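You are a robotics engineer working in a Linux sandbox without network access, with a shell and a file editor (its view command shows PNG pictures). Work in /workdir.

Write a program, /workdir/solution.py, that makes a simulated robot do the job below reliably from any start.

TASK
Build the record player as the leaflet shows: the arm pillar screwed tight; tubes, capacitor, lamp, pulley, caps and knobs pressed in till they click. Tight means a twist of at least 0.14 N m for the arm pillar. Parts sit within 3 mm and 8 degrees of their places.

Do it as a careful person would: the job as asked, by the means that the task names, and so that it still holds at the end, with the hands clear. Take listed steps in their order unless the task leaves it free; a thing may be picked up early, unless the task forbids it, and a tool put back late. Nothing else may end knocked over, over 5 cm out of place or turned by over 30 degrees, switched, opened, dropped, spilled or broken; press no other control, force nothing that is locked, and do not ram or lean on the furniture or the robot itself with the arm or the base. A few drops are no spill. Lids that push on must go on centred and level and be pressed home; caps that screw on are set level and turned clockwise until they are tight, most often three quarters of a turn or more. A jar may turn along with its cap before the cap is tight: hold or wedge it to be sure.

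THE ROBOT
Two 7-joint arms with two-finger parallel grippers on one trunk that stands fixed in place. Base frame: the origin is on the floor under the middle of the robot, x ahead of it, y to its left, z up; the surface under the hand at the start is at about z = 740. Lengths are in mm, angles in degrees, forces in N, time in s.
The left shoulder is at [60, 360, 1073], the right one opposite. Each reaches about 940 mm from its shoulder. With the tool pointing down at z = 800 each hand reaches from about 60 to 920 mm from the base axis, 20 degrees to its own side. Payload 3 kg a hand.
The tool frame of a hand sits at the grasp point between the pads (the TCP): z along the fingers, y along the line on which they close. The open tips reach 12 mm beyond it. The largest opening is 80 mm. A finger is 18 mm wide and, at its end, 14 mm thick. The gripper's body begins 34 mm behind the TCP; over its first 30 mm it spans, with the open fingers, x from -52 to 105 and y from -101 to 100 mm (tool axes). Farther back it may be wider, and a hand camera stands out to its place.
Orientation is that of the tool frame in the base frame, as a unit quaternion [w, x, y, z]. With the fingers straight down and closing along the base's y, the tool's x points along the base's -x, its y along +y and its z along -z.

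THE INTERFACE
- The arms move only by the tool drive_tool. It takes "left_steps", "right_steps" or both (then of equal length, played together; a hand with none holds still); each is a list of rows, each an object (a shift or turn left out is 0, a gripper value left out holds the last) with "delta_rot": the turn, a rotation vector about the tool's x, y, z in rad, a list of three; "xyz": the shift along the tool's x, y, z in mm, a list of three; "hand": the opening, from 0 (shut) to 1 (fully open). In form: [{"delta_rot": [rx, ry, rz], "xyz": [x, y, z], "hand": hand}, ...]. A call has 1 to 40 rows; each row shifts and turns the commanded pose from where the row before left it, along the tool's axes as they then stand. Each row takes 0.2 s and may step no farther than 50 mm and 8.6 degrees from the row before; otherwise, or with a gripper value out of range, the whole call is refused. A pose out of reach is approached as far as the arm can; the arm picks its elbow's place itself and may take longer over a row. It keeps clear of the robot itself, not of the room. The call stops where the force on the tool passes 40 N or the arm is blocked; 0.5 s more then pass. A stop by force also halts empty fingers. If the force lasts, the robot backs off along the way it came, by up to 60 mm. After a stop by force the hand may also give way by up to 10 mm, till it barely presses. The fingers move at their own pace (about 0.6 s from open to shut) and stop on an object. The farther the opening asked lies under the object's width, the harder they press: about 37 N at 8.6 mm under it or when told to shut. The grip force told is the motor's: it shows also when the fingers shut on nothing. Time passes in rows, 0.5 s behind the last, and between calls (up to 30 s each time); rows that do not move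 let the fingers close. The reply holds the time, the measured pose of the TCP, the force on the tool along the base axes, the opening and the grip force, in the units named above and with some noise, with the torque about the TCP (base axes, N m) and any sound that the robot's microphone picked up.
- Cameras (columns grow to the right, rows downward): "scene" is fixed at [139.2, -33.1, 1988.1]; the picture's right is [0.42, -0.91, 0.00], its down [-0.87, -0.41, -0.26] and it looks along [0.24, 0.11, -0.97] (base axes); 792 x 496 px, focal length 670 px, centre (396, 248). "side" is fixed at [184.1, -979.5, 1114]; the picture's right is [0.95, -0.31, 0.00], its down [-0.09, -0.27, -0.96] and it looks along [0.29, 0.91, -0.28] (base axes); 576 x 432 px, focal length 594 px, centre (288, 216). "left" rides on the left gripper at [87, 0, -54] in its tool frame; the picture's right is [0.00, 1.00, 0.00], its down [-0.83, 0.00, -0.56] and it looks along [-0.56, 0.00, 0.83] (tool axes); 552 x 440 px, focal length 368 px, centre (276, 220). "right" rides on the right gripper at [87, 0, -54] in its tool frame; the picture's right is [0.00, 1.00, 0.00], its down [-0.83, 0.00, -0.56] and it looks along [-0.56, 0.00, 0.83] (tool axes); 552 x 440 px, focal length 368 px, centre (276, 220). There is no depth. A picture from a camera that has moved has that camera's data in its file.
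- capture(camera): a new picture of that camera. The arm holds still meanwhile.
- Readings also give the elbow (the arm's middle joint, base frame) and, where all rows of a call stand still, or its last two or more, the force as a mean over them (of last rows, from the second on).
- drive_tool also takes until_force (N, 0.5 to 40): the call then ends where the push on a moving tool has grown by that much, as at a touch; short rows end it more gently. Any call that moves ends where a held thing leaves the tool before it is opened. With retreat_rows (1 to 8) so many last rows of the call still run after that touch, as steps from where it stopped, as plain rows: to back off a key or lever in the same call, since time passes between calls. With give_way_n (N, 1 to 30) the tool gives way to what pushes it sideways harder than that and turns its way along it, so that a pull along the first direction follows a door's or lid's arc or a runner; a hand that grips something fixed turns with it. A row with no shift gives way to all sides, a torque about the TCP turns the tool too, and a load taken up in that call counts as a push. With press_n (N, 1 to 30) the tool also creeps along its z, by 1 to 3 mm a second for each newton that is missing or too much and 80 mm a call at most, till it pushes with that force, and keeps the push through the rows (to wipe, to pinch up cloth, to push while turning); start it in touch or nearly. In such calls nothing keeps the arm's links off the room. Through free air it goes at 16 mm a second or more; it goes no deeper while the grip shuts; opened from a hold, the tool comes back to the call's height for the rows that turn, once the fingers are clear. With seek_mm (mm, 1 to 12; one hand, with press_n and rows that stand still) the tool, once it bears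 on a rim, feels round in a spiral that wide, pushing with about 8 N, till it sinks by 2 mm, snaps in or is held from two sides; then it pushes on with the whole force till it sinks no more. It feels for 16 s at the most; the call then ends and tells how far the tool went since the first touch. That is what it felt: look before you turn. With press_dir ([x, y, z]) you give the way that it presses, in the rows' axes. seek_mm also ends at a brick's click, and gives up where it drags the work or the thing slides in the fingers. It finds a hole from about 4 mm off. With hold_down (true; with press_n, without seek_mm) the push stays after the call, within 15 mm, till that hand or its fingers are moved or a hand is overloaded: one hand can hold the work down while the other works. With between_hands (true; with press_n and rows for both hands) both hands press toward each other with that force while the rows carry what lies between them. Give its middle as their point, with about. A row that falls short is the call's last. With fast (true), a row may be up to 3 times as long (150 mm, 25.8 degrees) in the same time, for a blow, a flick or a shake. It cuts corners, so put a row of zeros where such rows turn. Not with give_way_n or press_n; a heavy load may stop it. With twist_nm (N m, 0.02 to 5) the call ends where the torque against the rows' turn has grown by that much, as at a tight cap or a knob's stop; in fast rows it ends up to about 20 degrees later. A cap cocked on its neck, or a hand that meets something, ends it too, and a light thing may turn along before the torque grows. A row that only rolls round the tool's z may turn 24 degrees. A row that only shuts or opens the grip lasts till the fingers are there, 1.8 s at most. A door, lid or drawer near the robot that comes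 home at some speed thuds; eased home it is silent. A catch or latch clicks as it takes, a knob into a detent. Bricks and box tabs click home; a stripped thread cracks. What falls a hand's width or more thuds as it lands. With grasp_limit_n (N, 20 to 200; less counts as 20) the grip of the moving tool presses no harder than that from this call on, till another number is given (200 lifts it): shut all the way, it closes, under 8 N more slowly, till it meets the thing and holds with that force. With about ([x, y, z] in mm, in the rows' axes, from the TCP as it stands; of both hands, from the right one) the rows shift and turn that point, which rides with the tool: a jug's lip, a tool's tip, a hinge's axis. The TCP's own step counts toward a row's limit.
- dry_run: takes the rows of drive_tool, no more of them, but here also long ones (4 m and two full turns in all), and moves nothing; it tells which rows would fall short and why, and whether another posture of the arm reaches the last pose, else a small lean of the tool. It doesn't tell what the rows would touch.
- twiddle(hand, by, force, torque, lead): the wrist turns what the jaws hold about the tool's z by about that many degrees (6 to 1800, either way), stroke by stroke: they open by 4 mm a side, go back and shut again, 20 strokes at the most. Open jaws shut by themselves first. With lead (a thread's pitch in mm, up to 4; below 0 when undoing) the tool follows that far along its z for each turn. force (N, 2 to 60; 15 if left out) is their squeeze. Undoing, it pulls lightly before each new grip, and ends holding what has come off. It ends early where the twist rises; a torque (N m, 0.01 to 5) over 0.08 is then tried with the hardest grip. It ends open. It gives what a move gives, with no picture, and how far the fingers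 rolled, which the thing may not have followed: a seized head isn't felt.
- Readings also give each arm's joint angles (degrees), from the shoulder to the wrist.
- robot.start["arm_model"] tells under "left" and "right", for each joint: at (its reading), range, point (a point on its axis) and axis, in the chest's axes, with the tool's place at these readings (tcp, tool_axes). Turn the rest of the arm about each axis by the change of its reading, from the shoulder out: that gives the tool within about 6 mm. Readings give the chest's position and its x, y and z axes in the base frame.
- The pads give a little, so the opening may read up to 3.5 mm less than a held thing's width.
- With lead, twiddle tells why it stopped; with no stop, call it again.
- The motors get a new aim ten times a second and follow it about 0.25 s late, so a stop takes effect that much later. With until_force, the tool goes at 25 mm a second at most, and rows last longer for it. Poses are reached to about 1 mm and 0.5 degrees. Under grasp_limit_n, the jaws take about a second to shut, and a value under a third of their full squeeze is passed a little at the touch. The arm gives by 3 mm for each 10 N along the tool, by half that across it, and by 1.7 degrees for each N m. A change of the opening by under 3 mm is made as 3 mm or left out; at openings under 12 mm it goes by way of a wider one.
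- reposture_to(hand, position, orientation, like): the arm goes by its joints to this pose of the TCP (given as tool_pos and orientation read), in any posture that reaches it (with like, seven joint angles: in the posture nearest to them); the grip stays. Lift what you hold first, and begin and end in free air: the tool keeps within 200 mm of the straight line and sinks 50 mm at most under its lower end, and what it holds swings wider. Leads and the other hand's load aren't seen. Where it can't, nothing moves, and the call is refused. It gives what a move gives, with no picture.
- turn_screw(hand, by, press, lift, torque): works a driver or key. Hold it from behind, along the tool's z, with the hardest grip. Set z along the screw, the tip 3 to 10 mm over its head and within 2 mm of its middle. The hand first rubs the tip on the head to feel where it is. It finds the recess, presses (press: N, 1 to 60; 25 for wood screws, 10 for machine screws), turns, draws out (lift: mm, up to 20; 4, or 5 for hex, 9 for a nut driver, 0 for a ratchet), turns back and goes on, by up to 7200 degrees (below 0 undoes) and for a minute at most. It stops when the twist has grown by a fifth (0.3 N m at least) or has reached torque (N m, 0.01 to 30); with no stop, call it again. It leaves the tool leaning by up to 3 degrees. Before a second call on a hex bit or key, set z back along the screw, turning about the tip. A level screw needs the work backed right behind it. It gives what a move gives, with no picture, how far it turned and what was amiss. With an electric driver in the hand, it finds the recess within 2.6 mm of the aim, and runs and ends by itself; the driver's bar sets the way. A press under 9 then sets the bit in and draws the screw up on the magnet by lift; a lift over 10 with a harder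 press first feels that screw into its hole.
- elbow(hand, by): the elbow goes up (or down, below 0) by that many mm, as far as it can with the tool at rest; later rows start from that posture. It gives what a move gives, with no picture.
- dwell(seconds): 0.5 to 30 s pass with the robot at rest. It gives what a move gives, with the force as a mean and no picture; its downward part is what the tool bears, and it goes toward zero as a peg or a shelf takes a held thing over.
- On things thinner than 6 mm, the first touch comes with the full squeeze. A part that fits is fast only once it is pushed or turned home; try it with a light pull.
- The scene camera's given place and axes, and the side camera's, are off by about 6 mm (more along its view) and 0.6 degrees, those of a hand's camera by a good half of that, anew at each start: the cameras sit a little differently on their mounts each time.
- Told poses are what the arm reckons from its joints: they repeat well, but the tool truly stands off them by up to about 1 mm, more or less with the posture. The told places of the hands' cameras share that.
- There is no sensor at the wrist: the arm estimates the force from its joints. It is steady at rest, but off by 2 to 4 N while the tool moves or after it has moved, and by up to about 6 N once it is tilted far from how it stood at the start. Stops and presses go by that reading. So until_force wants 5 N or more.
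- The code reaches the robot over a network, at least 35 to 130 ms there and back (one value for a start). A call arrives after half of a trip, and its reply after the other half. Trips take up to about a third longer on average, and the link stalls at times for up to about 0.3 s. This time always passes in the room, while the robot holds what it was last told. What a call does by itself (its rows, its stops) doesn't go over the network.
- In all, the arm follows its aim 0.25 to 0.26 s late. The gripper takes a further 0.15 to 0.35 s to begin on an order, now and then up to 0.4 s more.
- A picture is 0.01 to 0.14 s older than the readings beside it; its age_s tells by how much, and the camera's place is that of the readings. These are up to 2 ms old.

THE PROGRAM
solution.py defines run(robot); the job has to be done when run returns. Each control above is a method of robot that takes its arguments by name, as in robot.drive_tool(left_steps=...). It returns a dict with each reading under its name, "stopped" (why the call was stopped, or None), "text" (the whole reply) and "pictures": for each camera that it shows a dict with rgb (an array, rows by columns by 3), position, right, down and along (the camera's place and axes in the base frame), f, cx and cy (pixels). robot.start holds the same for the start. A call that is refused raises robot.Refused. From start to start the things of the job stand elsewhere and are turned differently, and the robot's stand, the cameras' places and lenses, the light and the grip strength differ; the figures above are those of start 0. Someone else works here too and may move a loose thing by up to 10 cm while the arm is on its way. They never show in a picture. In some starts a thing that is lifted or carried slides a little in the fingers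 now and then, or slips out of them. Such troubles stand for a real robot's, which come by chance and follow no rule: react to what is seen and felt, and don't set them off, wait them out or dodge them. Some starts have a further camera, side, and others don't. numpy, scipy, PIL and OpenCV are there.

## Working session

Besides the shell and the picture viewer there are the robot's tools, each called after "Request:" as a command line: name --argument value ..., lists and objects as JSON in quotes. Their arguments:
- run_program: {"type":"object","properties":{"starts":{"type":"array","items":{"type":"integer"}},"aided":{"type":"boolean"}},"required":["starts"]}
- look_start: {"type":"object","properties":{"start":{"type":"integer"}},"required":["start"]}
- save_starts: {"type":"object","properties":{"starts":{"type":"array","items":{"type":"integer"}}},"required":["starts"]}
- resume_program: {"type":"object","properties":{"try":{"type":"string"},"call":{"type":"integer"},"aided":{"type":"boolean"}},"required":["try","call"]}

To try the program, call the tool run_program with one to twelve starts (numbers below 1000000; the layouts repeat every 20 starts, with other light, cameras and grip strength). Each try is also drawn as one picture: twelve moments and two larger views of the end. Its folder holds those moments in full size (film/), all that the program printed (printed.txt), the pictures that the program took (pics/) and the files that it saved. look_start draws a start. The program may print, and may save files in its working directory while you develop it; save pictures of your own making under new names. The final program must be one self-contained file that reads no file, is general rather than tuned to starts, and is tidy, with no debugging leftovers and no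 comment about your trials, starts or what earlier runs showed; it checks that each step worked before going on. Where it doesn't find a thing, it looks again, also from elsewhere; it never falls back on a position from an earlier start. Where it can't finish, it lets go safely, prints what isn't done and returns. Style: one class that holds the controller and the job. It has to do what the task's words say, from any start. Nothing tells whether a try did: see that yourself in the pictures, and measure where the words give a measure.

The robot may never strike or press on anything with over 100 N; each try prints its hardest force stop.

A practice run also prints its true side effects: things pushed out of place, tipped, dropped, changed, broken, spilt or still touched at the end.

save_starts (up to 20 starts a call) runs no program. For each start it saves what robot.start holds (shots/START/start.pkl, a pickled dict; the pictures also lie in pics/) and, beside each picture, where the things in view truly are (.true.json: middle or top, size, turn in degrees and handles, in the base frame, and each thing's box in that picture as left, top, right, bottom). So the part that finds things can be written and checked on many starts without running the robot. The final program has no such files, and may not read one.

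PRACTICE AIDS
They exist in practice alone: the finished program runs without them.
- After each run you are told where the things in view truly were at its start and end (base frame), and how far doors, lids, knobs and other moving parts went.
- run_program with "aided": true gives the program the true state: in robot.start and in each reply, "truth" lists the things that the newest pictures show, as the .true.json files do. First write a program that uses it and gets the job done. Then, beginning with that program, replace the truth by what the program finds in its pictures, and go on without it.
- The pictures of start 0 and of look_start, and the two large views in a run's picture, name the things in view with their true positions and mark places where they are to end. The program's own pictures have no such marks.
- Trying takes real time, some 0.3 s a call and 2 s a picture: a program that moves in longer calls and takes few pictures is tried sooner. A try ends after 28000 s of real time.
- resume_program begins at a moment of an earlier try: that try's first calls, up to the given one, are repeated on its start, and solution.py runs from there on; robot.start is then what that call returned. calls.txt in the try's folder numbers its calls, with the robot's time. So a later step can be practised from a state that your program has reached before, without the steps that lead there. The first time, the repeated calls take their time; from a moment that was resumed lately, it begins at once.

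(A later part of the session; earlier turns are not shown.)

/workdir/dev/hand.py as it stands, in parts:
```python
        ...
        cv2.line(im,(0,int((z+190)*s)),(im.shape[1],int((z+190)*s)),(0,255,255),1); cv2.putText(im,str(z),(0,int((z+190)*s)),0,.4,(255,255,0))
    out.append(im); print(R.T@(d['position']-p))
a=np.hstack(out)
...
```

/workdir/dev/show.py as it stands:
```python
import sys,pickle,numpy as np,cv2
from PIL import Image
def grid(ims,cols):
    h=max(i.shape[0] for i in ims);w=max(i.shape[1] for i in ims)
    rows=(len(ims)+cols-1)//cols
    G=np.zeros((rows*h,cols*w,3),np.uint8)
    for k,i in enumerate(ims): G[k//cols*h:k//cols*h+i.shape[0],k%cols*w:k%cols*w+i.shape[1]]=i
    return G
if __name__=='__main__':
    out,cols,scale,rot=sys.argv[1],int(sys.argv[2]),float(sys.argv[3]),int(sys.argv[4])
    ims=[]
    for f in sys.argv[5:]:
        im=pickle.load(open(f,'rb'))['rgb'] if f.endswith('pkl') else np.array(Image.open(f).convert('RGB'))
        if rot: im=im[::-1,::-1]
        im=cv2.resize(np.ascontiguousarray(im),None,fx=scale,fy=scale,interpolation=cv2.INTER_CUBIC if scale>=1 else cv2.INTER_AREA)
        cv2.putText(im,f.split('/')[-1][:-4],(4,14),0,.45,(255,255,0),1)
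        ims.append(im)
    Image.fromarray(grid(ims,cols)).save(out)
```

```bash
mkdir -p /workdir/src; cd /workdir; cat > src/00_head.py <<'EOF'
"""Builds the record player of the leaflet with two arms and their hand cameras.

Every thing is modelled by a few rods and boxes. The same models serve to find the things in
pictures (by fitting their edges) and to choose grasps and paths that touch nothing else.
Lengths are in mm; angles are in degrees unless they are joint angles or rotation vectors.
"""
import math
from types import SimpleNamespace as Record

import cv2
import numpy as np
from scipy import ndimage
from scipy.optimize import least_squares
from scipy.spatial.transform import Rotation

UP = np.array([0.0, 0.0, 1.0])
TOOL_DOWN = np.diag([-1.0, 1.0, -1.0])

# Colours as they look from above in neutral light.
GREY = (105, 105, 100)
CREAM = (205, 188, 150)
PAPER = (190, 180, 165)
WINE = (135, 55, 55)
SOCKET = (62, 46, 44)
STEEL = (165, 165, 163)
GLASS = (112, 117, 115)
BLACK = (38, 38, 38)
SLATE = (66, 66, 68)
MAT = (52, 62, 68)
BRASS = (180, 130, 35)
COPPER = (170, 90, 40)
COIL = (165, 105, 45)
BROWN = (115, 72, 54)
RED = (165, 45, 45)
BLUE = (50, 78, 140)
GREEN = (55, 135, 70)


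def rod(z0, z1, radius, colour, top_radius=None, hole=0.0, at=(0.0, 0.0)):
    """An upright cylinder or cone, possibly bored."""
    return Record(round=True, z0=z0, z1=z1, r0=radius, hole=hole, at=np.array(at, float),
                  r1=radius if top_radius is None else top_radius, colour=np.log(colour))


def box(xs, ys, zs, colour):
    low, high = np.array([xs, ys, zs], float).T
    return Record(round=False, low=low, high=high, colour=np.log(colour))


def fence(at, inner, wall, height, colour):
    """Four walls round a rectangular seat of the given inner half sizes."""
    (x, y), (a, b) = at, inner
    return [box((x - a - wall, x + a + wall), sorted((y + s * b, y + s * (b + wall))), (0, height), colour)
            for s in (-1, 1)] + \
           [box(sorted((x + s * a, x + s * (a + wall))), (y - b, y + b), (0, height), colour) for s in (-1, 1)]


def turn(axis, degrees):
    return Rotation.from_euler(axis, degrees, degrees=True).as_matrix()


def spin(vector):
    return Rotation.from_rotvec(vector).as_matrix()


def rotvec(matrix):
    return Rotation.from_matrix(matrix).as_rotvec()


def unit(vector):
    return vector / np.maximum(np.linalg.norm(vector, axis=-1, keepdims=True), 1e-9)


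EOF
cat > src/20_vision.py <<'EOF'
    # ------------------------------------------------------------------ models in pictures

    @staticmethod
    def cast_solid(solid, eye, rays):
        """Where rays from the eye first meet a solid: distances (inf for a miss) and normals."""
        rays = np.where(np.abs(rays) < 1e-9, 1e-9, rays)
        if not solid.round:
            one, other = (solid.low - eye) / rays, (solid.high - eye) / rays
            entry = np.minimum(one, other)
            depth = entry.max(1)
            depth[(depth > np.maximum(one, other).min(1)) | (depth < 0)] = np.inf
            return depth, -np.sign(rays) * np.eye(3)[entry.argmax(1)]
        start, flat = eye[:2] - solid.at, rays[:, :2]
        taper = (solid.r1 - solid.r0) / (solid.z1 - solid.z0)
        height, radius = (solid.z1, solid.r1) if eye[2] > solid.z0 else (solid.z0, solid.r0)
        depth = (height - eye[2]) / rays[:, 2]
        off = np.hypot(*(start + depth[:, None] * flat).T)
        depth[(off > radius) | (off < solid.hole) | (depth < 0)] = np.inf
        normal = np.outer(-np.sign(rays[:, 2]), UP)
        walls = [(solid.r0, taper, 1)] + ([(solid.hole, 0.0, -1)] if solid.hole else [])
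        for radius, slope, side in walls:
            level = radius + slope * (eye[2] - solid.z0)
            a = (flat ** 2).sum(1) - (slope * rays[:, 2]) ** 2 + 1e-12
            b = flat @ start - level * slope * rays[:, 2]
            square = b * b - a * (start @ start - level * level)
            t = (-b - side * np.sqrt(np.maximum(square, 0))) / a
            z = eye[2] + t * rays[:, 2]
            hit = (square > 0) & (t > 0) & (t < depth) & (z >= solid.z0) & (z <= solid.z1)
            depth[hit] = t[hit]
            normal[hit, :2] = side * unit(start + t[hit, None] * flat[hit])
            normal[hit, 2] = -slope
        return depth, unit(normal)

    def cast(self, view, pixels, things):
        """What pixels should show: depth, log colour and the index of the thing (-1 for the table)."""
        rays = self.rays(view, pixels)
        depth = (self.table - view.p[2]) / np.minimum(rays[:, 2], -1e-6)
        colour = np.tile(np.log(GREY), (len(rays), 1))
        index = np.full(len(rays), -1)
        for number, thing in enumerate(things):
            eye, local = (view.p - thing.p) @ thing.R, rays @ thing.R
            for solid in thing.shape:
                low, high = self.bounds([solid])
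                towards = (low + high) / 2 - eye
                miss = towards @ towards - np.maximum(local @ towards, 0) ** 2
                near = np.flatnonzero(miss < ((high - low) ** 2).sum() / 4 + 1)
                if len(near):
                    found, normal = self.cast_solid(solid, eye, local[near])
                    first = found < depth[near]
                    near = near[first]
                    shade = np.log(0.6 + 0.4 * np.maximum(normal[first] @ thing.R[2], -0.3))
                    depth[near], index[near] = found[first], number
                    colour[near] = solid.colour + shade[:, None]
        return depth, colour, index

    @staticmethod
    def bounds(shape):
        corners = []
        for s in shape:
            if s.round:
                r = max(s.r0, s.r1)
                corners += [(s.at[0] - r, s.at[1] - r, s.z0), (s.at[0] + r, s.at[1] + r, s.z1)]
            else:
                corners += [s.low, s.high]
        return np.min(corners, 0), np.max(corners, 0)

    @staticmethod
    def rays(view, pixels):
        return unit(np.c_[(pixels - view.centre) / view.f, np.ones(len(pixels))] @ view.R.T)

    @staticmethod
    def project(view, points):
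        local = (points - view.p) @ view.R
        return view.centre + view.f * local[..., :2] / np.maximum(local[..., 2:], 1.0)

    @staticmethod
    def in_frame(view, pixels, border=0):
        size = np.array(view.log.shape[1::-1]) - 1
        return ((pixels >= border) & (pixels <= size - border)).all(-1)

    @staticmethod
    def sample(image, pixels):
        grid = np.asarray(pixels, np.float32)
        return cv2.remap(image, grid.reshape(len(grid), -1, 2), None, cv2.INTER_LINEAR,
                         borderMode=cv2.BORDER_REPLICATE).reshape(grid.shape[:-1] + image.shape[2:])

    @staticmethod
    def outline(shape, eye, step):
        """Points and tangents along a shape's edges and along its contours as seen from the eye."""
        points, tangents, lines = [], [], []
        for s in shape:
            if not s.round:
                for axis in range(3):
                    for corner in np.ndindex(2, 2):
                        start = np.where(np.insert(corner, axis, 0), s.high, s.low)
                        lines.append((start, np.where(np.arange(3) == axis, s.high, start)))
                continue
            for z, r in ((s.z0, s.r0), (s.z1, s.r1), (s.z0, s.hole), (s.z1, s.hole)):
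                if r:
                    angle = np.linspace(0, 2 * np.pi, max(8, int(2 * np.pi * r / step)), endpoint=False)
                    cos, sin = np.cos(angle), np.sin(angle)
                    points.append(np.c_[s.at[0] + r * cos, s.at[1] + r * sin, np.full(len(cos), z)])
                    tangents.append(np.c_[-sin, cos, 0 * cos])
            away = eye[:2] - s.at
            level = (s.r0 + (s.r1 - s.r0) * (eye[2] - s.z0) / (s.z1 - s.z0)) / (np.hypot(*away) + 1e-9)
            for side in (-1, 1) if abs(level) < 1 else ():
                angle = math.atan2(away[1], away[0]) + side * math.acos(level)
                out = np.array([math.cos(angle), math.sin(angle)])
                lines.append((np.r_[s.at + s.r0 * out, s.z0], np.r_[s.at + s.r1 * out, s.z1]))
        for start, end in lines:
            count = int(np.linalg.norm(end - start) / step + 0.5)
            if count:
                points.append(start + np.outer((np.arange(count) + 0.5) / count, end - start))
                tangents.append(np.tile(unit(end - start), (count, 1)))
        return np.vstack(points), np.vstack(tangents)

    def edges(self, view, thing, others, spacing=3.0):
        """The thing's visible edges: points, pixels, normals and the colour step across each."""
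        eye = (view.p - thing.p) @ thing.R
        low, high = self.bounds(thing.shape)
        step = spacing * np.linalg.norm(eye - (low + high) / 2) / view.f
        local, tangents = self.outline(thing.shape, eye, step)
        points = local @ thing.R.T + thing.p
        pixels = self.project(view, points)
        along = unit(self.project(view, points + 0.1 * tangents @ thing.R.T) - pixels)
        normals = np.c_[-along[:, 1], along[:, 0]]
        keep = np.flatnonzero(self.in_frame(view, pixels, 3))
        probes = pixels[keep] + np.array([0, 0.7, -0.7])[:, None, None] * normals[keep]
        depth, colour, index = self.cast(view, probes.reshape(-1, 2), [thing] + others)
        colour, index = colour.reshape(3, -1, 3), index.reshape(3, -1)
        contrast = colour[1] - colour[2]
        clear = np.isclose(colour[1:, :, 1] - colour[1:, :, 0], math.log(GLASS[1] / GLASS[0])).any(0)
        seen = depth[:len(keep)] > np.linalg.norm(points[keep] - view.p, axis=1) - 1.0
        seen &= (np.linalg.norm(contrast, axis=1) > 0.4) | clear & (index[1] != index[2])
        seen &= (index[1:] == 0).any(0)
        keep = keep[seen]
        return Record(index=keep, local=local[keep], points=points[keep], pixels=pixels[keep],
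                      normals=normals[keep], contrast=contrast[seen], glass=clear[seen])

    @staticmethod
    def response(gradient, edges):
        """How strongly colour gradients (edge, trial, colour) agree with the edges' expected steps."""
        strength = np.einsum("ntc,nc->nt", gradient, unit(edges.contrast))
        return np.where(edges.glass[:, None], np.abs(strength), strength)

    def match(self, view, edges, reach):
        """For each model edge, the offset of the picture's edge along its normal, and its strength."""
        offsets = np.arange(-reach - 0.5, reach + 0.6, 0.5)
        line = edges.pixels[:, None] + offsets[:, None] * edges.normals[:, None]
        half = 0.6 * edges.normals[:, None]
        ahead, behind = self.sample(view.rgb, line + half), self.sample(view.rgb, line - half)
        mean = self.sample(view.smooth, edges.pixels)[:, None]
        strength = self.response((ahead - behind) / mean, edges)
        middle = strength[:, 1:-1]
        peak = (middle >= strength[:, :-2]) & (middle > strength[:, 2:])
        merit = peak * np.sqrt(np.clip(middle, 0, 0.6)) * np.exp(-0.5 * (offsets[1:-1] / reach) ** 2)
        best, rows = merit.argmax(1) + 1, np.arange(len(line))
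        before, top, after = (strength[rows, best + k] for k in (-1, 0, 1))
        shift = 0.25 * (before - after) / np.minimum(before - 2 * top + after, -1e-6)
        return offsets[best] + np.clip(shift, -0.25, 0.25), top * (merit.max(1) > 0)

    def fit(self, views, thing, others, freedom, reaches=(6, 3, 2, 1.5), axes=np.eye(3)):
        """Moves the thing till its edges lie on those of the pictures; gives the share that do.

        freedom: how far it may be expected to shift (mm) and turn (degrees) along each of the axes.
        """
        scale = np.r_[freedom[:3], np.radians(freedom[3:])]
        basis = np.kron(np.eye(2), axes) * scale
        total, share = np.zeros(6), 0.0
        for reach in reaches:
            rows, offsets, strengths = [], [], []
            for view in views:
                edges = self.edges(view, thing, others + [view.fingers])
                if len(edges.pixels):
                    offset, strength = self.match(view, edges, reach)
                    local = (edges.points - view.p) @ view.R
                    slant = (edges.normals * local[:, :2]).sum(1) / local[:, 2]
                    push = np.c_[edges.normals, -slant] * view.f / local[:, 2:] @ view.R.T
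                    rows.append(np.c_[push, np.cross(edges.points - thing.p, push)] @ basis)
                    offsets.append(offset)
                    strengths.append(strength)
            if not rows:
                return 0.0
            rows, offset, strength = np.vstack(rows), np.concatenate(offsets), np.concatenate(strengths)
            trust, step = np.clip((strength - 0.05) / 0.25, 0, 1), np.zeros(6)
            for width in reach * np.array([1, 0.6, 0.4, 0.3, 0.3]):
                weight = trust / (1 + ((offset - rows @ step) / width) ** 2) ** 2
                step = np.linalg.solve(rows.T @ (rows * weight[:, None]) + np.eye(6),
                                       rows.T @ (weight * offset) - total)
            total += step
            thing.p, thing.R = thing.p + (basis @ step)[:3], spin((basis @ step)[3:]) @ thing.R
            share = float(np.mean(np.clip(strength / 0.15, 0, 1) * (np.abs(offset - rows @ step) < 1.2)))
        return share

EOF
cat > dev/vis.py <<'EOF'
import sys,glob,pickle,copy,time
sys.path.insert(0,'/workdir/dev')
from PIL import Image
from show import grid
exec(open('/workdir/src/00_head.py').read())
exec('class V:\n'+open('/workdir/src/20_vision.py').read())
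np.set_printoptions(precision=2,suppress=True,linewidth=170)
v=V(); v.table=740.
def fingers(w,pad=(-9,9,-6,12,10,14.5)):
    x0,x1,z0,z1,t,t2=pad
    return [b for s in(-1,1) for b in(box((x0,x1),sorted((s*w/2,s*(w/2+t))),(z0,z1),BLACK),box((x0,x1),sorted((s*(w/2+t),s*(w/2+t2))),(z0,z1),STEEL),box((-10.5,10.5),sorted((s*(w/2+11),s*(w/2+26))),(-34,z0),STEEL))]
def mkview(d,delta=np.zeros(6)):
    rgb=d['rgb'].astype('f4')
    R=np.array([d['right'],d['down'],d['along']]).T; R=Rotation.from_matrix(R).as_matrix()
    tp,tR=d['pose_'+d['cam']]
    w=Record(rgb=rgb,log=np.log(rgb+8),smooth=cv2.GaussianBlur(rgb,(0,0),1.5)+8,f=d['f'],centre=np.array([d['cx']-.5,d['cy']-.5]),p0=np.array(d['position'],float),R0=R,hand=d['cam'],tool=(tp,tR),width=d[d['cam']+'_w'],tag=d['tag'],truth=d['truth'])
    w.fingers=Record(shape=fingers(w.width),p=tp,R=tR)
    setcam(w,delta); return w
def setcam(w,delta):
    w.p=w.p0+w.R0@delta[:3]; w.R=w.R0@spin(np.radians(delta[3:6]))
def load(pat,delta=np.zeros(6)): return [mkview(pickle.load(open(f,'rb')),delta) for f in sorted(glob.glob(pat))]
def draw(w,things,others=[],s=2,crop=None):
    im=cv2.resize(w.rgb.astype('u1'),None,fx=s,fy=s,interpolation=cv2.INTER_CUBIC)
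    allp=[]
    for t in things:
        e=v.edges(w,t,[o for o in things+others+[w.fingers] if o is not t])
        if not len(e.pixels): continue
        off,st=v.match(w,e,2); allp.append(e.pixels)
        for p,o,k in zip(e.pixels,off,st):
            cv2.circle(im,tuple(np.round(((p+.5)*s-.5)*16).astype(int)),14,(0,255,0) if abs(o)<1 and k>.08 else (255,0,0),-1,cv2.LINE_AA,4)
    if crop and allp:
        c=(np.vstack(allp).min(0)+np.vstack(allp).max(0))/2*s
        im=cv2.getRectSubPix(im,(crop,crop),(float(round(c[0])),float(round(c[1]))))
    return im
def adjust(x,prior,model,n_views,reaches=(6,4,3,2,2,1.5),verbose=True):
    """model(x,k)->(view,thing,others); x refined by edge matches"""
    x=np.array(x,float); x0=x.copy(); prior=np.array(prior,float)
    for reach in reaches:
        Js,rs,ws=[],[],[]
        for k in range(n_views):
            w,t,o=model(x,k); e=v.edges(w,t,o)
            if not len(e.pixels): continue
            off,st=v.match(w,e,reach)
            eye=(w.p-t.p)@t.R; lo,hi=v.bounds(t.shape); step=3*np.linalg.norm(eye-(lo+hi)/2)/w.f
            n0=len(v.outline(t.shape,eye,step)[0])
            J=np.zeros((len(off),len(x)))
            for i in np.flatnonzero(prior>0):
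                for h in(1e-4,-1e-4):
                    y=x.copy(); y[i]+=h; w2,t2,_=model(y,k)
                    L=v.outline(t2.shape,(w2.p-t2.p)@t2.R,step)[0]
                    if len(L)==n0:
                        J[:,i]=((v.project(w2,L[e.index]@t2.R.T+t2.p)-e.pixels)*e.normals).sum(1)/h; break
            Js.append(J*prior); rs.append(off); ws.append(np.clip((st-.05)/.25,0,1))
        J=np.vstack(Js); r=np.concatenate(rs); tr=np.concatenate(ws); d=np.zeros(len(x)); tot=np.where(prior>0,(x-x0)/np.maximum(prior,1e-9),0)
        for width in reach*np.array([1,.6,.4,.3,.3]):
            wt=tr/(1+((r-J@d)/width)**2)**2
            H=J.T@(J*wt[:,None])+np.eye(len(x)); d=np.linalg.solve(H,J.T@(wt*r)-tot)
        x+=d*prior
        res=r-J@d
    if verbose: print('n',len(r),'rms',np.sqrt((wt*res**2).sum()/wt.sum()),'inl',np.mean((np.abs(res)<1)&(tr>0)))
    return x,np.sqrt(np.diag(np.linalg.inv(H)))*prior
EOF
cat > dev/deckfit.py <<'EOF'
from vis import *
P=dict(hx=120.5,hy=165,sk=1.5,t1x=96,t1y=141,t2x=96,t2y=91,tR=16,tr=9.5,th=9,cx=96,cy=37,cR=18,cr=12.5,ch=8,lx=36,ly=-60,lR=12,lr=6.5,lh=7,
 fx=91,fy=-27,fa=17.5,fb=20.5,fw=3,fh=8,rx=-50,ry=-121,ra=7,rb=7,rw=4,rh=11,sx=62,sy=-121,sr=3.6,sh=14,
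 px=-24,py=68,pr=4,ph=57,mx=-3,my=28,mr=2.5,mh=15,ix=-25,iy=8,ir=3,ih=20,iR=6.5,iH=4,k1x=-10,k2x=-56,k3x=-100,ky=-60,kr=3,kh=14)
def deck(p):
    p=Record(**p)
    PIN=(150,148,140)
    return [box((-p.hx,p.hx),(-p.hy,p.hy),(-p.sk,0),CREAM),box((-p.hx,p.hx),(-p.hy,p.hy),(-55,-p.sk),WINE),
     rod(0,p.th,p.tR,SOCKET,hole=p.tr,at=(p.t1x,p.t1y)),rod(0,p.th,p.tR,SOCKET,hole=p.tr,at=(p.t2x,p.t2y)),rod(0,p.ch,p.cR,SOCKET,hole=p.cr,at=(p.cx,p.cy)),
     rod(0,p.lh,p.lR,SOCKET,hole=p.lr,at=(p.lx,p.ly)),*fence((p.fx,p.fy),(p.fa,p.fb),p.fw,p.fh,(140,140,140)),*fence((p.rx,p.ry),(p.ra,p.rb),p.rw,p.rh,SOCKET),
     rod(0,p.sh,p.sr,PIN,at=(p.sx,p.sy)),rod(0,p.ph,p.pr,PIN,at=(p.px,p.py)),rod(0,p.mh,p.mr,PIN,at=(p.mx,p.my)),rod(0,p.iH,p.iR,PIN,at=(p.ix,p.iy)),rod(p.iH,p.ih,p.ir,PIN,at=(p.ix,p.iy)),
     *[rod(0,p.kh,p.kr,PIN,at=(x,p.ky)) for x in(p.k1x,p.k2x,p.k3x)]]
if __name__=='__main__':
    W=load('runs/003_start0/shot_01[4-9]*')+load('runs/003_start0/shot_02*')+load('runs/006_start0/shot_00[67]*')
    K=list(P); n=len(W)
    cache={}
    def model(x,k):
        w=copy.copy(W[k]); setcam(w,x[:6]); w.p=w.p+x[13+len(K)+6*k:][:3]; w.R=spin(np.radians(x[16+len(K)+6*k:][:3]))@w.R; w.f=w.f+x[12]
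        key=x[13:13+len(K)].tobytes()
        if key not in cache: cache[key]=deck(dict(zip(K,x[13:])))
        return w,Record(shape=cache[key],p=x[6:9],R=spin(np.radians(x[9:12]))),[w.fingers]
    x=np.r_[np.zeros(6),471,101,799.5,0,0,0,0,list(P.values()),np.zeros(6*n)]
    pr=np.r_[3,3,3,.4,.4,.4,5,5,5,.02,.02,2,0,[0]*len(K),[0]*6*n]
    x,sd=adjust(x,pr,model,n,(6,4,3)); print(x[:13])
    pr=np.r_[3,3,3,.4,.4,.4,5,5,5,.02,.02,2,0,[1.5]*len(K),[.04,.04,.04,.005,.005,.005]*n]
    x,sd=adjust(x,pr,model,n,(4,3,2,1.5)); print(x[:13],sd[:13])
    print({k:round(float(a),2) for k,a in zip(K,x[13:])}); print({k:round(float(a),2) for k,a in zip(K,sd[13:]) if a>.25}); print(x[13+len(K):].reshape(-1,6).std(0))
    ims=[]
    for k in(0,4,8,10):
        w,t,o=model(x,k); ims.append(draw(w,[t],s=1.5))
    Image.fromarray(grid(ims,2)).save('view/a.png')
EOF
time python3 dev/deckfit.py
```

```text
n 13765 rms 0.5311067481195321 inl 0.5280058118416273
[ -0.32   2.76   0.58  -0.36  -0.09  -0.02 474.71 100.05 802.44   0.01  -0.06   0.05   0.  ]
n 19534 rms 0.2188604925287903 inl 0.7906726732876012
[ -0.21   2.25  -0.85  -0.27  -0.14   0.01 473.68 100.5  802.43   0.02  -0.16   0.02   0.  ] [0.33 0.11 0.07 0.02 0.01 0.01 0.08 0.33 0.05 0.01 0.01 0.01 0.  ]
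{'hx': 121.07, 'hy': 166.1, 'sk': 0.11, 't1x': 96.79, 't1y': 140.38, 't2x': 96.72, 't2y': 90.25, 'tR': 15.21, 'tr': 9.86, 'th': 8.33, 'cx': 96.66, 'cy': 36.12, 'cR': 17.78, 'cr': 12.63, 'ch': 7.31, 'lx': 36.23, 'ly': -60.16, 'lR': 11.72, 'lr': 6.93, 'lh': 5.99, 'fx': 93.1, 'fy': -27.52, 'fa': 17.33, 'fb': 20.88, 'fw': 3.02, 'fh': 6.15, 'rx': -49.87, 'ry': -121.97, 'ra': 8.16, 'rb': 8.04, 'rw': 3.14, 'rh': 10.46, 'sx': 62.84, 'sy': -121.67, 'sr': 3.43, 'sh': 15.03, 'px': -23.61, 'py': 67.96, 'pr': 3.94, 'ph': 58.22, 'mx': -2.96, 'my': 28.16, 'mr': 2.29, 'mh': 16.39, 'ix': -24.58, 'iy': 7.39, 'ir': 2.98, 'ih': 21.74, 'iR': 5.98, 'iH': 3.16, 'k1x': -9.74, 'k2x': -55.99, 'k3x': -99.95, 'ky': -59.96, 'kr': 2.86, 'kh': 16.57}
{'sh': 0.6, 'ph': 0.35, 'mh': 0.47, 'ih': 0.44, 'kh': 0.29}
[0.07 0.03 0.03 0.   0.   0.  ]
real	0m58.989s
user	0m59.940s
sys	0m0.364s
```

```bash
cd /workdir; cat > dev/partfit.py <<'EOF'
from vis import *
DR=np.array([-0.21,2.25,-0.85,-0.27,-0.14,0.01])
W=load('runs/004_start0/shot*',DR)
for w in W:
    if w.hand=='left': setcam(w,np.zeros(6))
T={t['name']:t for t in W[0].truth}
def lying(c,yaw,mid,tilt=90):
    R=turn('z',yaw)@turn('y',tilt); return R,np.array(c,float)-R[:,2]*mid
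J={
 'transformer':('output transformer',[0,1,2],dict(a=20,b=17,t=2,ca=20,cb=8,h=40,wa=10.5,wb=17,z0=7,z1=33),lambda p:[box((-p.a,p.a),(-p.b,p.b),(0,p.t),STEEL),box((-p.ca,p.ca),(-p.cb,p.cb),(p.t,p.h),(55,55,57)),box((-p.wa,p.wa),(-p.wb,p.wb),(p.z0,p.z1),COIL)]),
 'rest':('arm rest',[3,4,5],dict(a=7,b=7,z=32,z2=36,fa=11.5,fi=7.5,fo=13,h=44,fb=7),lambda p:[box((-p.a,p.a),(-p.b,p.b),(0,p.z),BLACK),box((-p.fa,p.fa),(-p.fb,p.fb),(p.z,p.z2),BLACK),box((p.fi,p.fo),(-p.fb,p.fb),(p.z2,p.h),BLACK),box((-p.fo,-p.fi),(-p.fb,p.fb),(p.z2,p.h),BLACK)]),
 'arm':('tone arm',[6,7,8,9,10,11],dict(w=6,h=10,c=60,r=12,hr=3.6,hh=10.2,e=109,th=7,pin=100,pr=3,ph=26,y0=-109,y1=-70,hw=11,H=12,g0=-102,g1=-78,gw=5),lambda p:[box((-p.w,p.w),(p.y1,p.c-p.r+2),(0,p.h),CREAM),rod(0,p.hh,p.r,CREAM,hole=p.hr,at=(0,p.c)),box((-p.w,p.w),(p.c+p.r-2,p.e),(0,p.th),CREAM),rod(p.th,p.ph,p.pr,STEEL,at=(0,p.pin)),box((-p.hw,p.hw),(p.y0,p.y1),(0,p.H),CREAM),box((-p.gw,p.gw),(p.g0,p.g1),(p.H,p.H+.3),BRASS)]),
 'weight':('counterweight',[12,13,14],dict(r=12,h=15,hr=3.6),lambda p:[rod(0,p.h,p.r,SLATE,hole=p.hr)]),
 'cap':('capacitor',[15,16,17],dict(s=9,sr=12,r=16,h=57,c=2,cr=10),lambda p:[rod(0,p.c,p.cr,BLACK,p.sr),rod(p.c,p.s,p.sr,BLACK),rod(p.s,p.h,p.r,BLUE)]),
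 'lamp':('pilot lamp',[18,19],dict(s=7,sr=6,c=15,r=9,d=20,dr=7.5,h=24,tr=4,b=2.5,br=4),lambda p:[rod(0,p.b,p.br,STEEL,p.sr),rod(p.b,p.s,p.sr,STEEL),rod(p.s,p.c,p.r,STEEL),rod(p.c,p.d,p.dr,GREEN,p.dr-.7),rod(p.d,p.h,p.dr-.7,GREEN,p.tr)]),
 'pillar':('arm pillar',[21,22,23],dict(r=13.3,b=36,pr=3,h=57),lambda p:[rod(0,p.b,p.r,STEEL),rod(p.b,p.h,p.pr,STEEL)]),
 'pivot':('pivot cap',[24,25,26],dict(r=11,h=16),lambda p:[rod(0,p.h,p.r,BRASS)]),
 'knob':('control knob',[27,28,29],dict(r=11.3,h=18),lambda p:[rod(0,p.h,p.r,CREAM)]),
 'speed':(None,[30,31,32],dict(r=13,h=18),lambda p:[rod(0,p.h,p.r,BROWN)]),
 'idler':('idler wheel',[33,34,35],dict(r=20.5,h=10,ir=14,H=11,hr=3.5),lambda p:[rod(0,p.h,p.r,BLACK,hole=p.ir),rod(0,p.H,p.ir,STEEL,hole=p.hr)]),
 'bearing':('platter bearing',[36,37,38,51],dict(r=11,h=21,hr=4.6),lambda p:[rod(0,p.h,p.r,COPPER,hole=p.hr)]),
 'platter':('platter',[40,41,42],dict(r=87.5,h=16,mr=85,hr=18,H=40,b=4.6),lambda p:[rod(0,p.h,p.r,STEEL),rod(p.h,p.h+.3,p.mr,MAT),rod(p.h,p.H,p.hr,STEEL,hole=p.b)]),
 'red':('spindle cap',[39,43,47,52],dict(r=16,h=15),lambda p:[rod(0,p.h,p.r,RED)]),
 'tube':(None,[49,50],dict(s=10,sr=9,b=26,r=15.5,gr=13.5,g=62,h=73,tr=6),lambda p:[rod(0,p.s,p.sr,SLATE),rod(p.s,p.b,p.r,(50,50,50)),rod(p.b,p.g,p.gr,GLASS),rod(p.g,p.h,p.gr,GLASS,p.tr)]),
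}
ims=[]
for n,(tn,ks,P,f) in J.items():
    if len(sys.argv)>1 and n not in sys.argv: continue
    t=T.get(tn)
    if n=='speed':
        w=W[30]; d=v.rays(w,np.array([[276-20.,220-20]]))[0]; t=dict(centre=w.p+d*(758-w.p[2])/d[2],yaw=0,tilt=0)
    if n=='tube': t=dict(centre=[408,563,755],yaw=145,tilt=94,size=[0,0,73])
    if t['tilt']:
        R0,p0=lying(t['centre'],dict(cap=-21,lamp=23,pillar=-137,tube=-35)[n],t['size'][2]/2,t['tilt'])
    else: R0,p0=turn('z',t['yaw']),np.r_[t['centre'][:2],740.]
    K=list(P)
    def model(x,k):
        w=copy.copy(W[ks[k]]); w.p=w.p+x[6+len(K)+3*k:][:3]
        return w,Record(shape=f(Record(**dict(zip(K,x[6:])))),p=p0+x[:3],R=spin(np.radians(x[3:6]))@R0),[w.fingers]
    left=W[ks[0]].hand=='left'
    x=np.r_[np.zeros(6),list(P.values()),np.zeros(3*len(ks))]
    pv=[.5 if left else .03]*3*len(ks)
    x,_=adjust(x,np.r_[3,3,.1,0,0,2,[0]*len(K),pv],model,len(ks),(10,6,4),False)
    print(n,end=' ')
    x,sd=adjust(x,np.r_[3,3,.3 if t['tilt'] else .05,.3*bool(t['tilt']),.3*bool(t['tilt']),2,[.7]*len(K),pv],model,len(ks),(5,4,3,2,1.5))
    print('   ',x[:6],{k:round(float(a),1) for k,a in zip(K,x[6:])})
    for k in range(len(ks))[:2] if n!='arm' else (0,1,3,5):
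        w,t,o=model(x,k); ims.append(draw(w,[t],s=1.4 if n not in('platter','arm') else .9,crop=266))
Image.fromarray(grid(ims,6)).save('view/a.png')
EOF
time python3 dev/partfit.py
```

```text
transformer n 861 rms 0.23225057398501883 inl 0.7642276422764228
    [ 0.13  0.88 -0.14  0.    0.   -0.48] {'a': 19.4, 'b': 16.9, 't': 3.7, 'ca': 19.6, 'cb': 7.9, 'h': 39.9, 'wa': 9.8, 'wb': 16.4, 'z0': 4.8, 'z1': 32.5}
rest n 562 rms 0.2577112644159271 inl 0.5854092526690391
    [-0.47  0.89  0.15  0.    0.   -2.19] {'a': 6.6, 'b': 6.5, 'z': 32.1, 'z2': 35.8, 'fa': 12.4, 'fi': 7.5, 'fo': 12.9, 'h': 44.4, 'fb': 6.9}
arm n 2094 rms 0.23103795574488536 inl 0.8027698185291309
    [-1.98  1.14  0.91  0.    0.   -0.52] {'w': 6.1, 'h': 10.0, 'c': 60.4, 'r': 12.1, 'hr': 3.5, 'hh': 10.7, 'e': 109.4, 'th': 6.1, 'pin': 100.1, 'pr': 3.2, 'ph': 25.8, 'y0': -107.8, 'y1': -70.1, 'hw': 10.9, 'H': 13.1, 'g0': -102.7, 'g1': -79.3, 'gw': 5.1}
weight n 361 rms 0.287497826390631 inl 0.7174515235457064
    [-1.01  0.45  0.03  0.    0.    0.  ] {'r': 11.7, 'h': 15.0, 'hr': 3.4}
cap n 731 rms 0.24206663824694608 inl 0.7660738714090287
    [-1.23  0.75  0.04  0.03  0.08  0.09] {'s': 10.3, 'sr': 11.5, 'r': 15.5, 'h': 55.1, 'c': 2.9, 'cr': 10.0}
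lamp n 161 rms 0.20266552595674486 inl 0.7515527950310559
    [-1.72  0.68  0.19  0.   -0.01  0.54] {'s': 6.6, 'sr': 6.4, 'c': 15.1, 'r': 8.7, 'd': 20.4, 'dr': 7.5, 'h': 23.4, 'tr': 3.7, 'b': 2.5, 'br': 4.6}
pillar n 261 rms 0.2064911091672966 inl 0.5593869731800766
    [ 0.84 -0.88 -0.16  0.04 -0.05 -2.94] {'r': 13.2, 'b': 36.1, 'pr': 2.6, 'h': 57.0}
pivot n 272 rms 0.30133272094895186 inl 0.6507352941176471
    [-0.33  0.73  0.08  0.    0.    0.  ] {'r': 10.7, 'h': 15.8}
knob n 164 rms 0.2072611627225533 inl 0.9451219512195121
    [-1.3   0.53 -0.23  0.    0.   -0.  ] {'r': 11.6, 'h': 17.3}
speed n 327 rms 0.29204919023525266 inl 0.7033639143730887
    [ 0.77 -0.07 -0.12  0.    0.    0.  ] {'r': 13.4, 'h': 16.7}
idler n 994 rms 0.2311071100673292 inl 0.8963782696177063
    [-1.79  0.58  0.17  0.    0.   -0.  ] {'r': 20.7, 'h': 9.9, 'ir': 14.1, 'H': 10.0, 'hr': 3.4}
bearing n 496 rms 0.22484612962944805 inl 0.8407258064516129
    [-1.49  1.   -0.13  0.    0.   -0.  ] {'r': 11.1, 'h': 20.6, 'hr': 4.6}
platter n 2675 rms 0.22458813574519615 inl 0.9398130841121496
    [-5.14  1.25  0.4   0.    0.   -0.  ] {'r': 87.1, 'h': 17.2, 'mr': 84.5, 'hr': 18.9, 'H': 37.8, 'b': 4.4}
red n 406 rms 0.21684665281966192 inl 0.854679802955665
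    [-1.01 -0.89 -0.1   0.    0.   -0.  ] {'r': 16.2, 'h': 14.3}
tube n 630 rms 0.28367590338107374 inl 0.5158730158730159
    [-0.47  0.21 -0.03  0.01  0.01 -0.31] {'s': 9.7, 'sr': 8.5, 'b': 25.9, 'r': 15.2, 'gr': 14.5, 'g': 62.6, 'h': 72.7, 'tr': 5.8}
real	0m9.338s
user	0m10.146s
sys	0m0.505s
```

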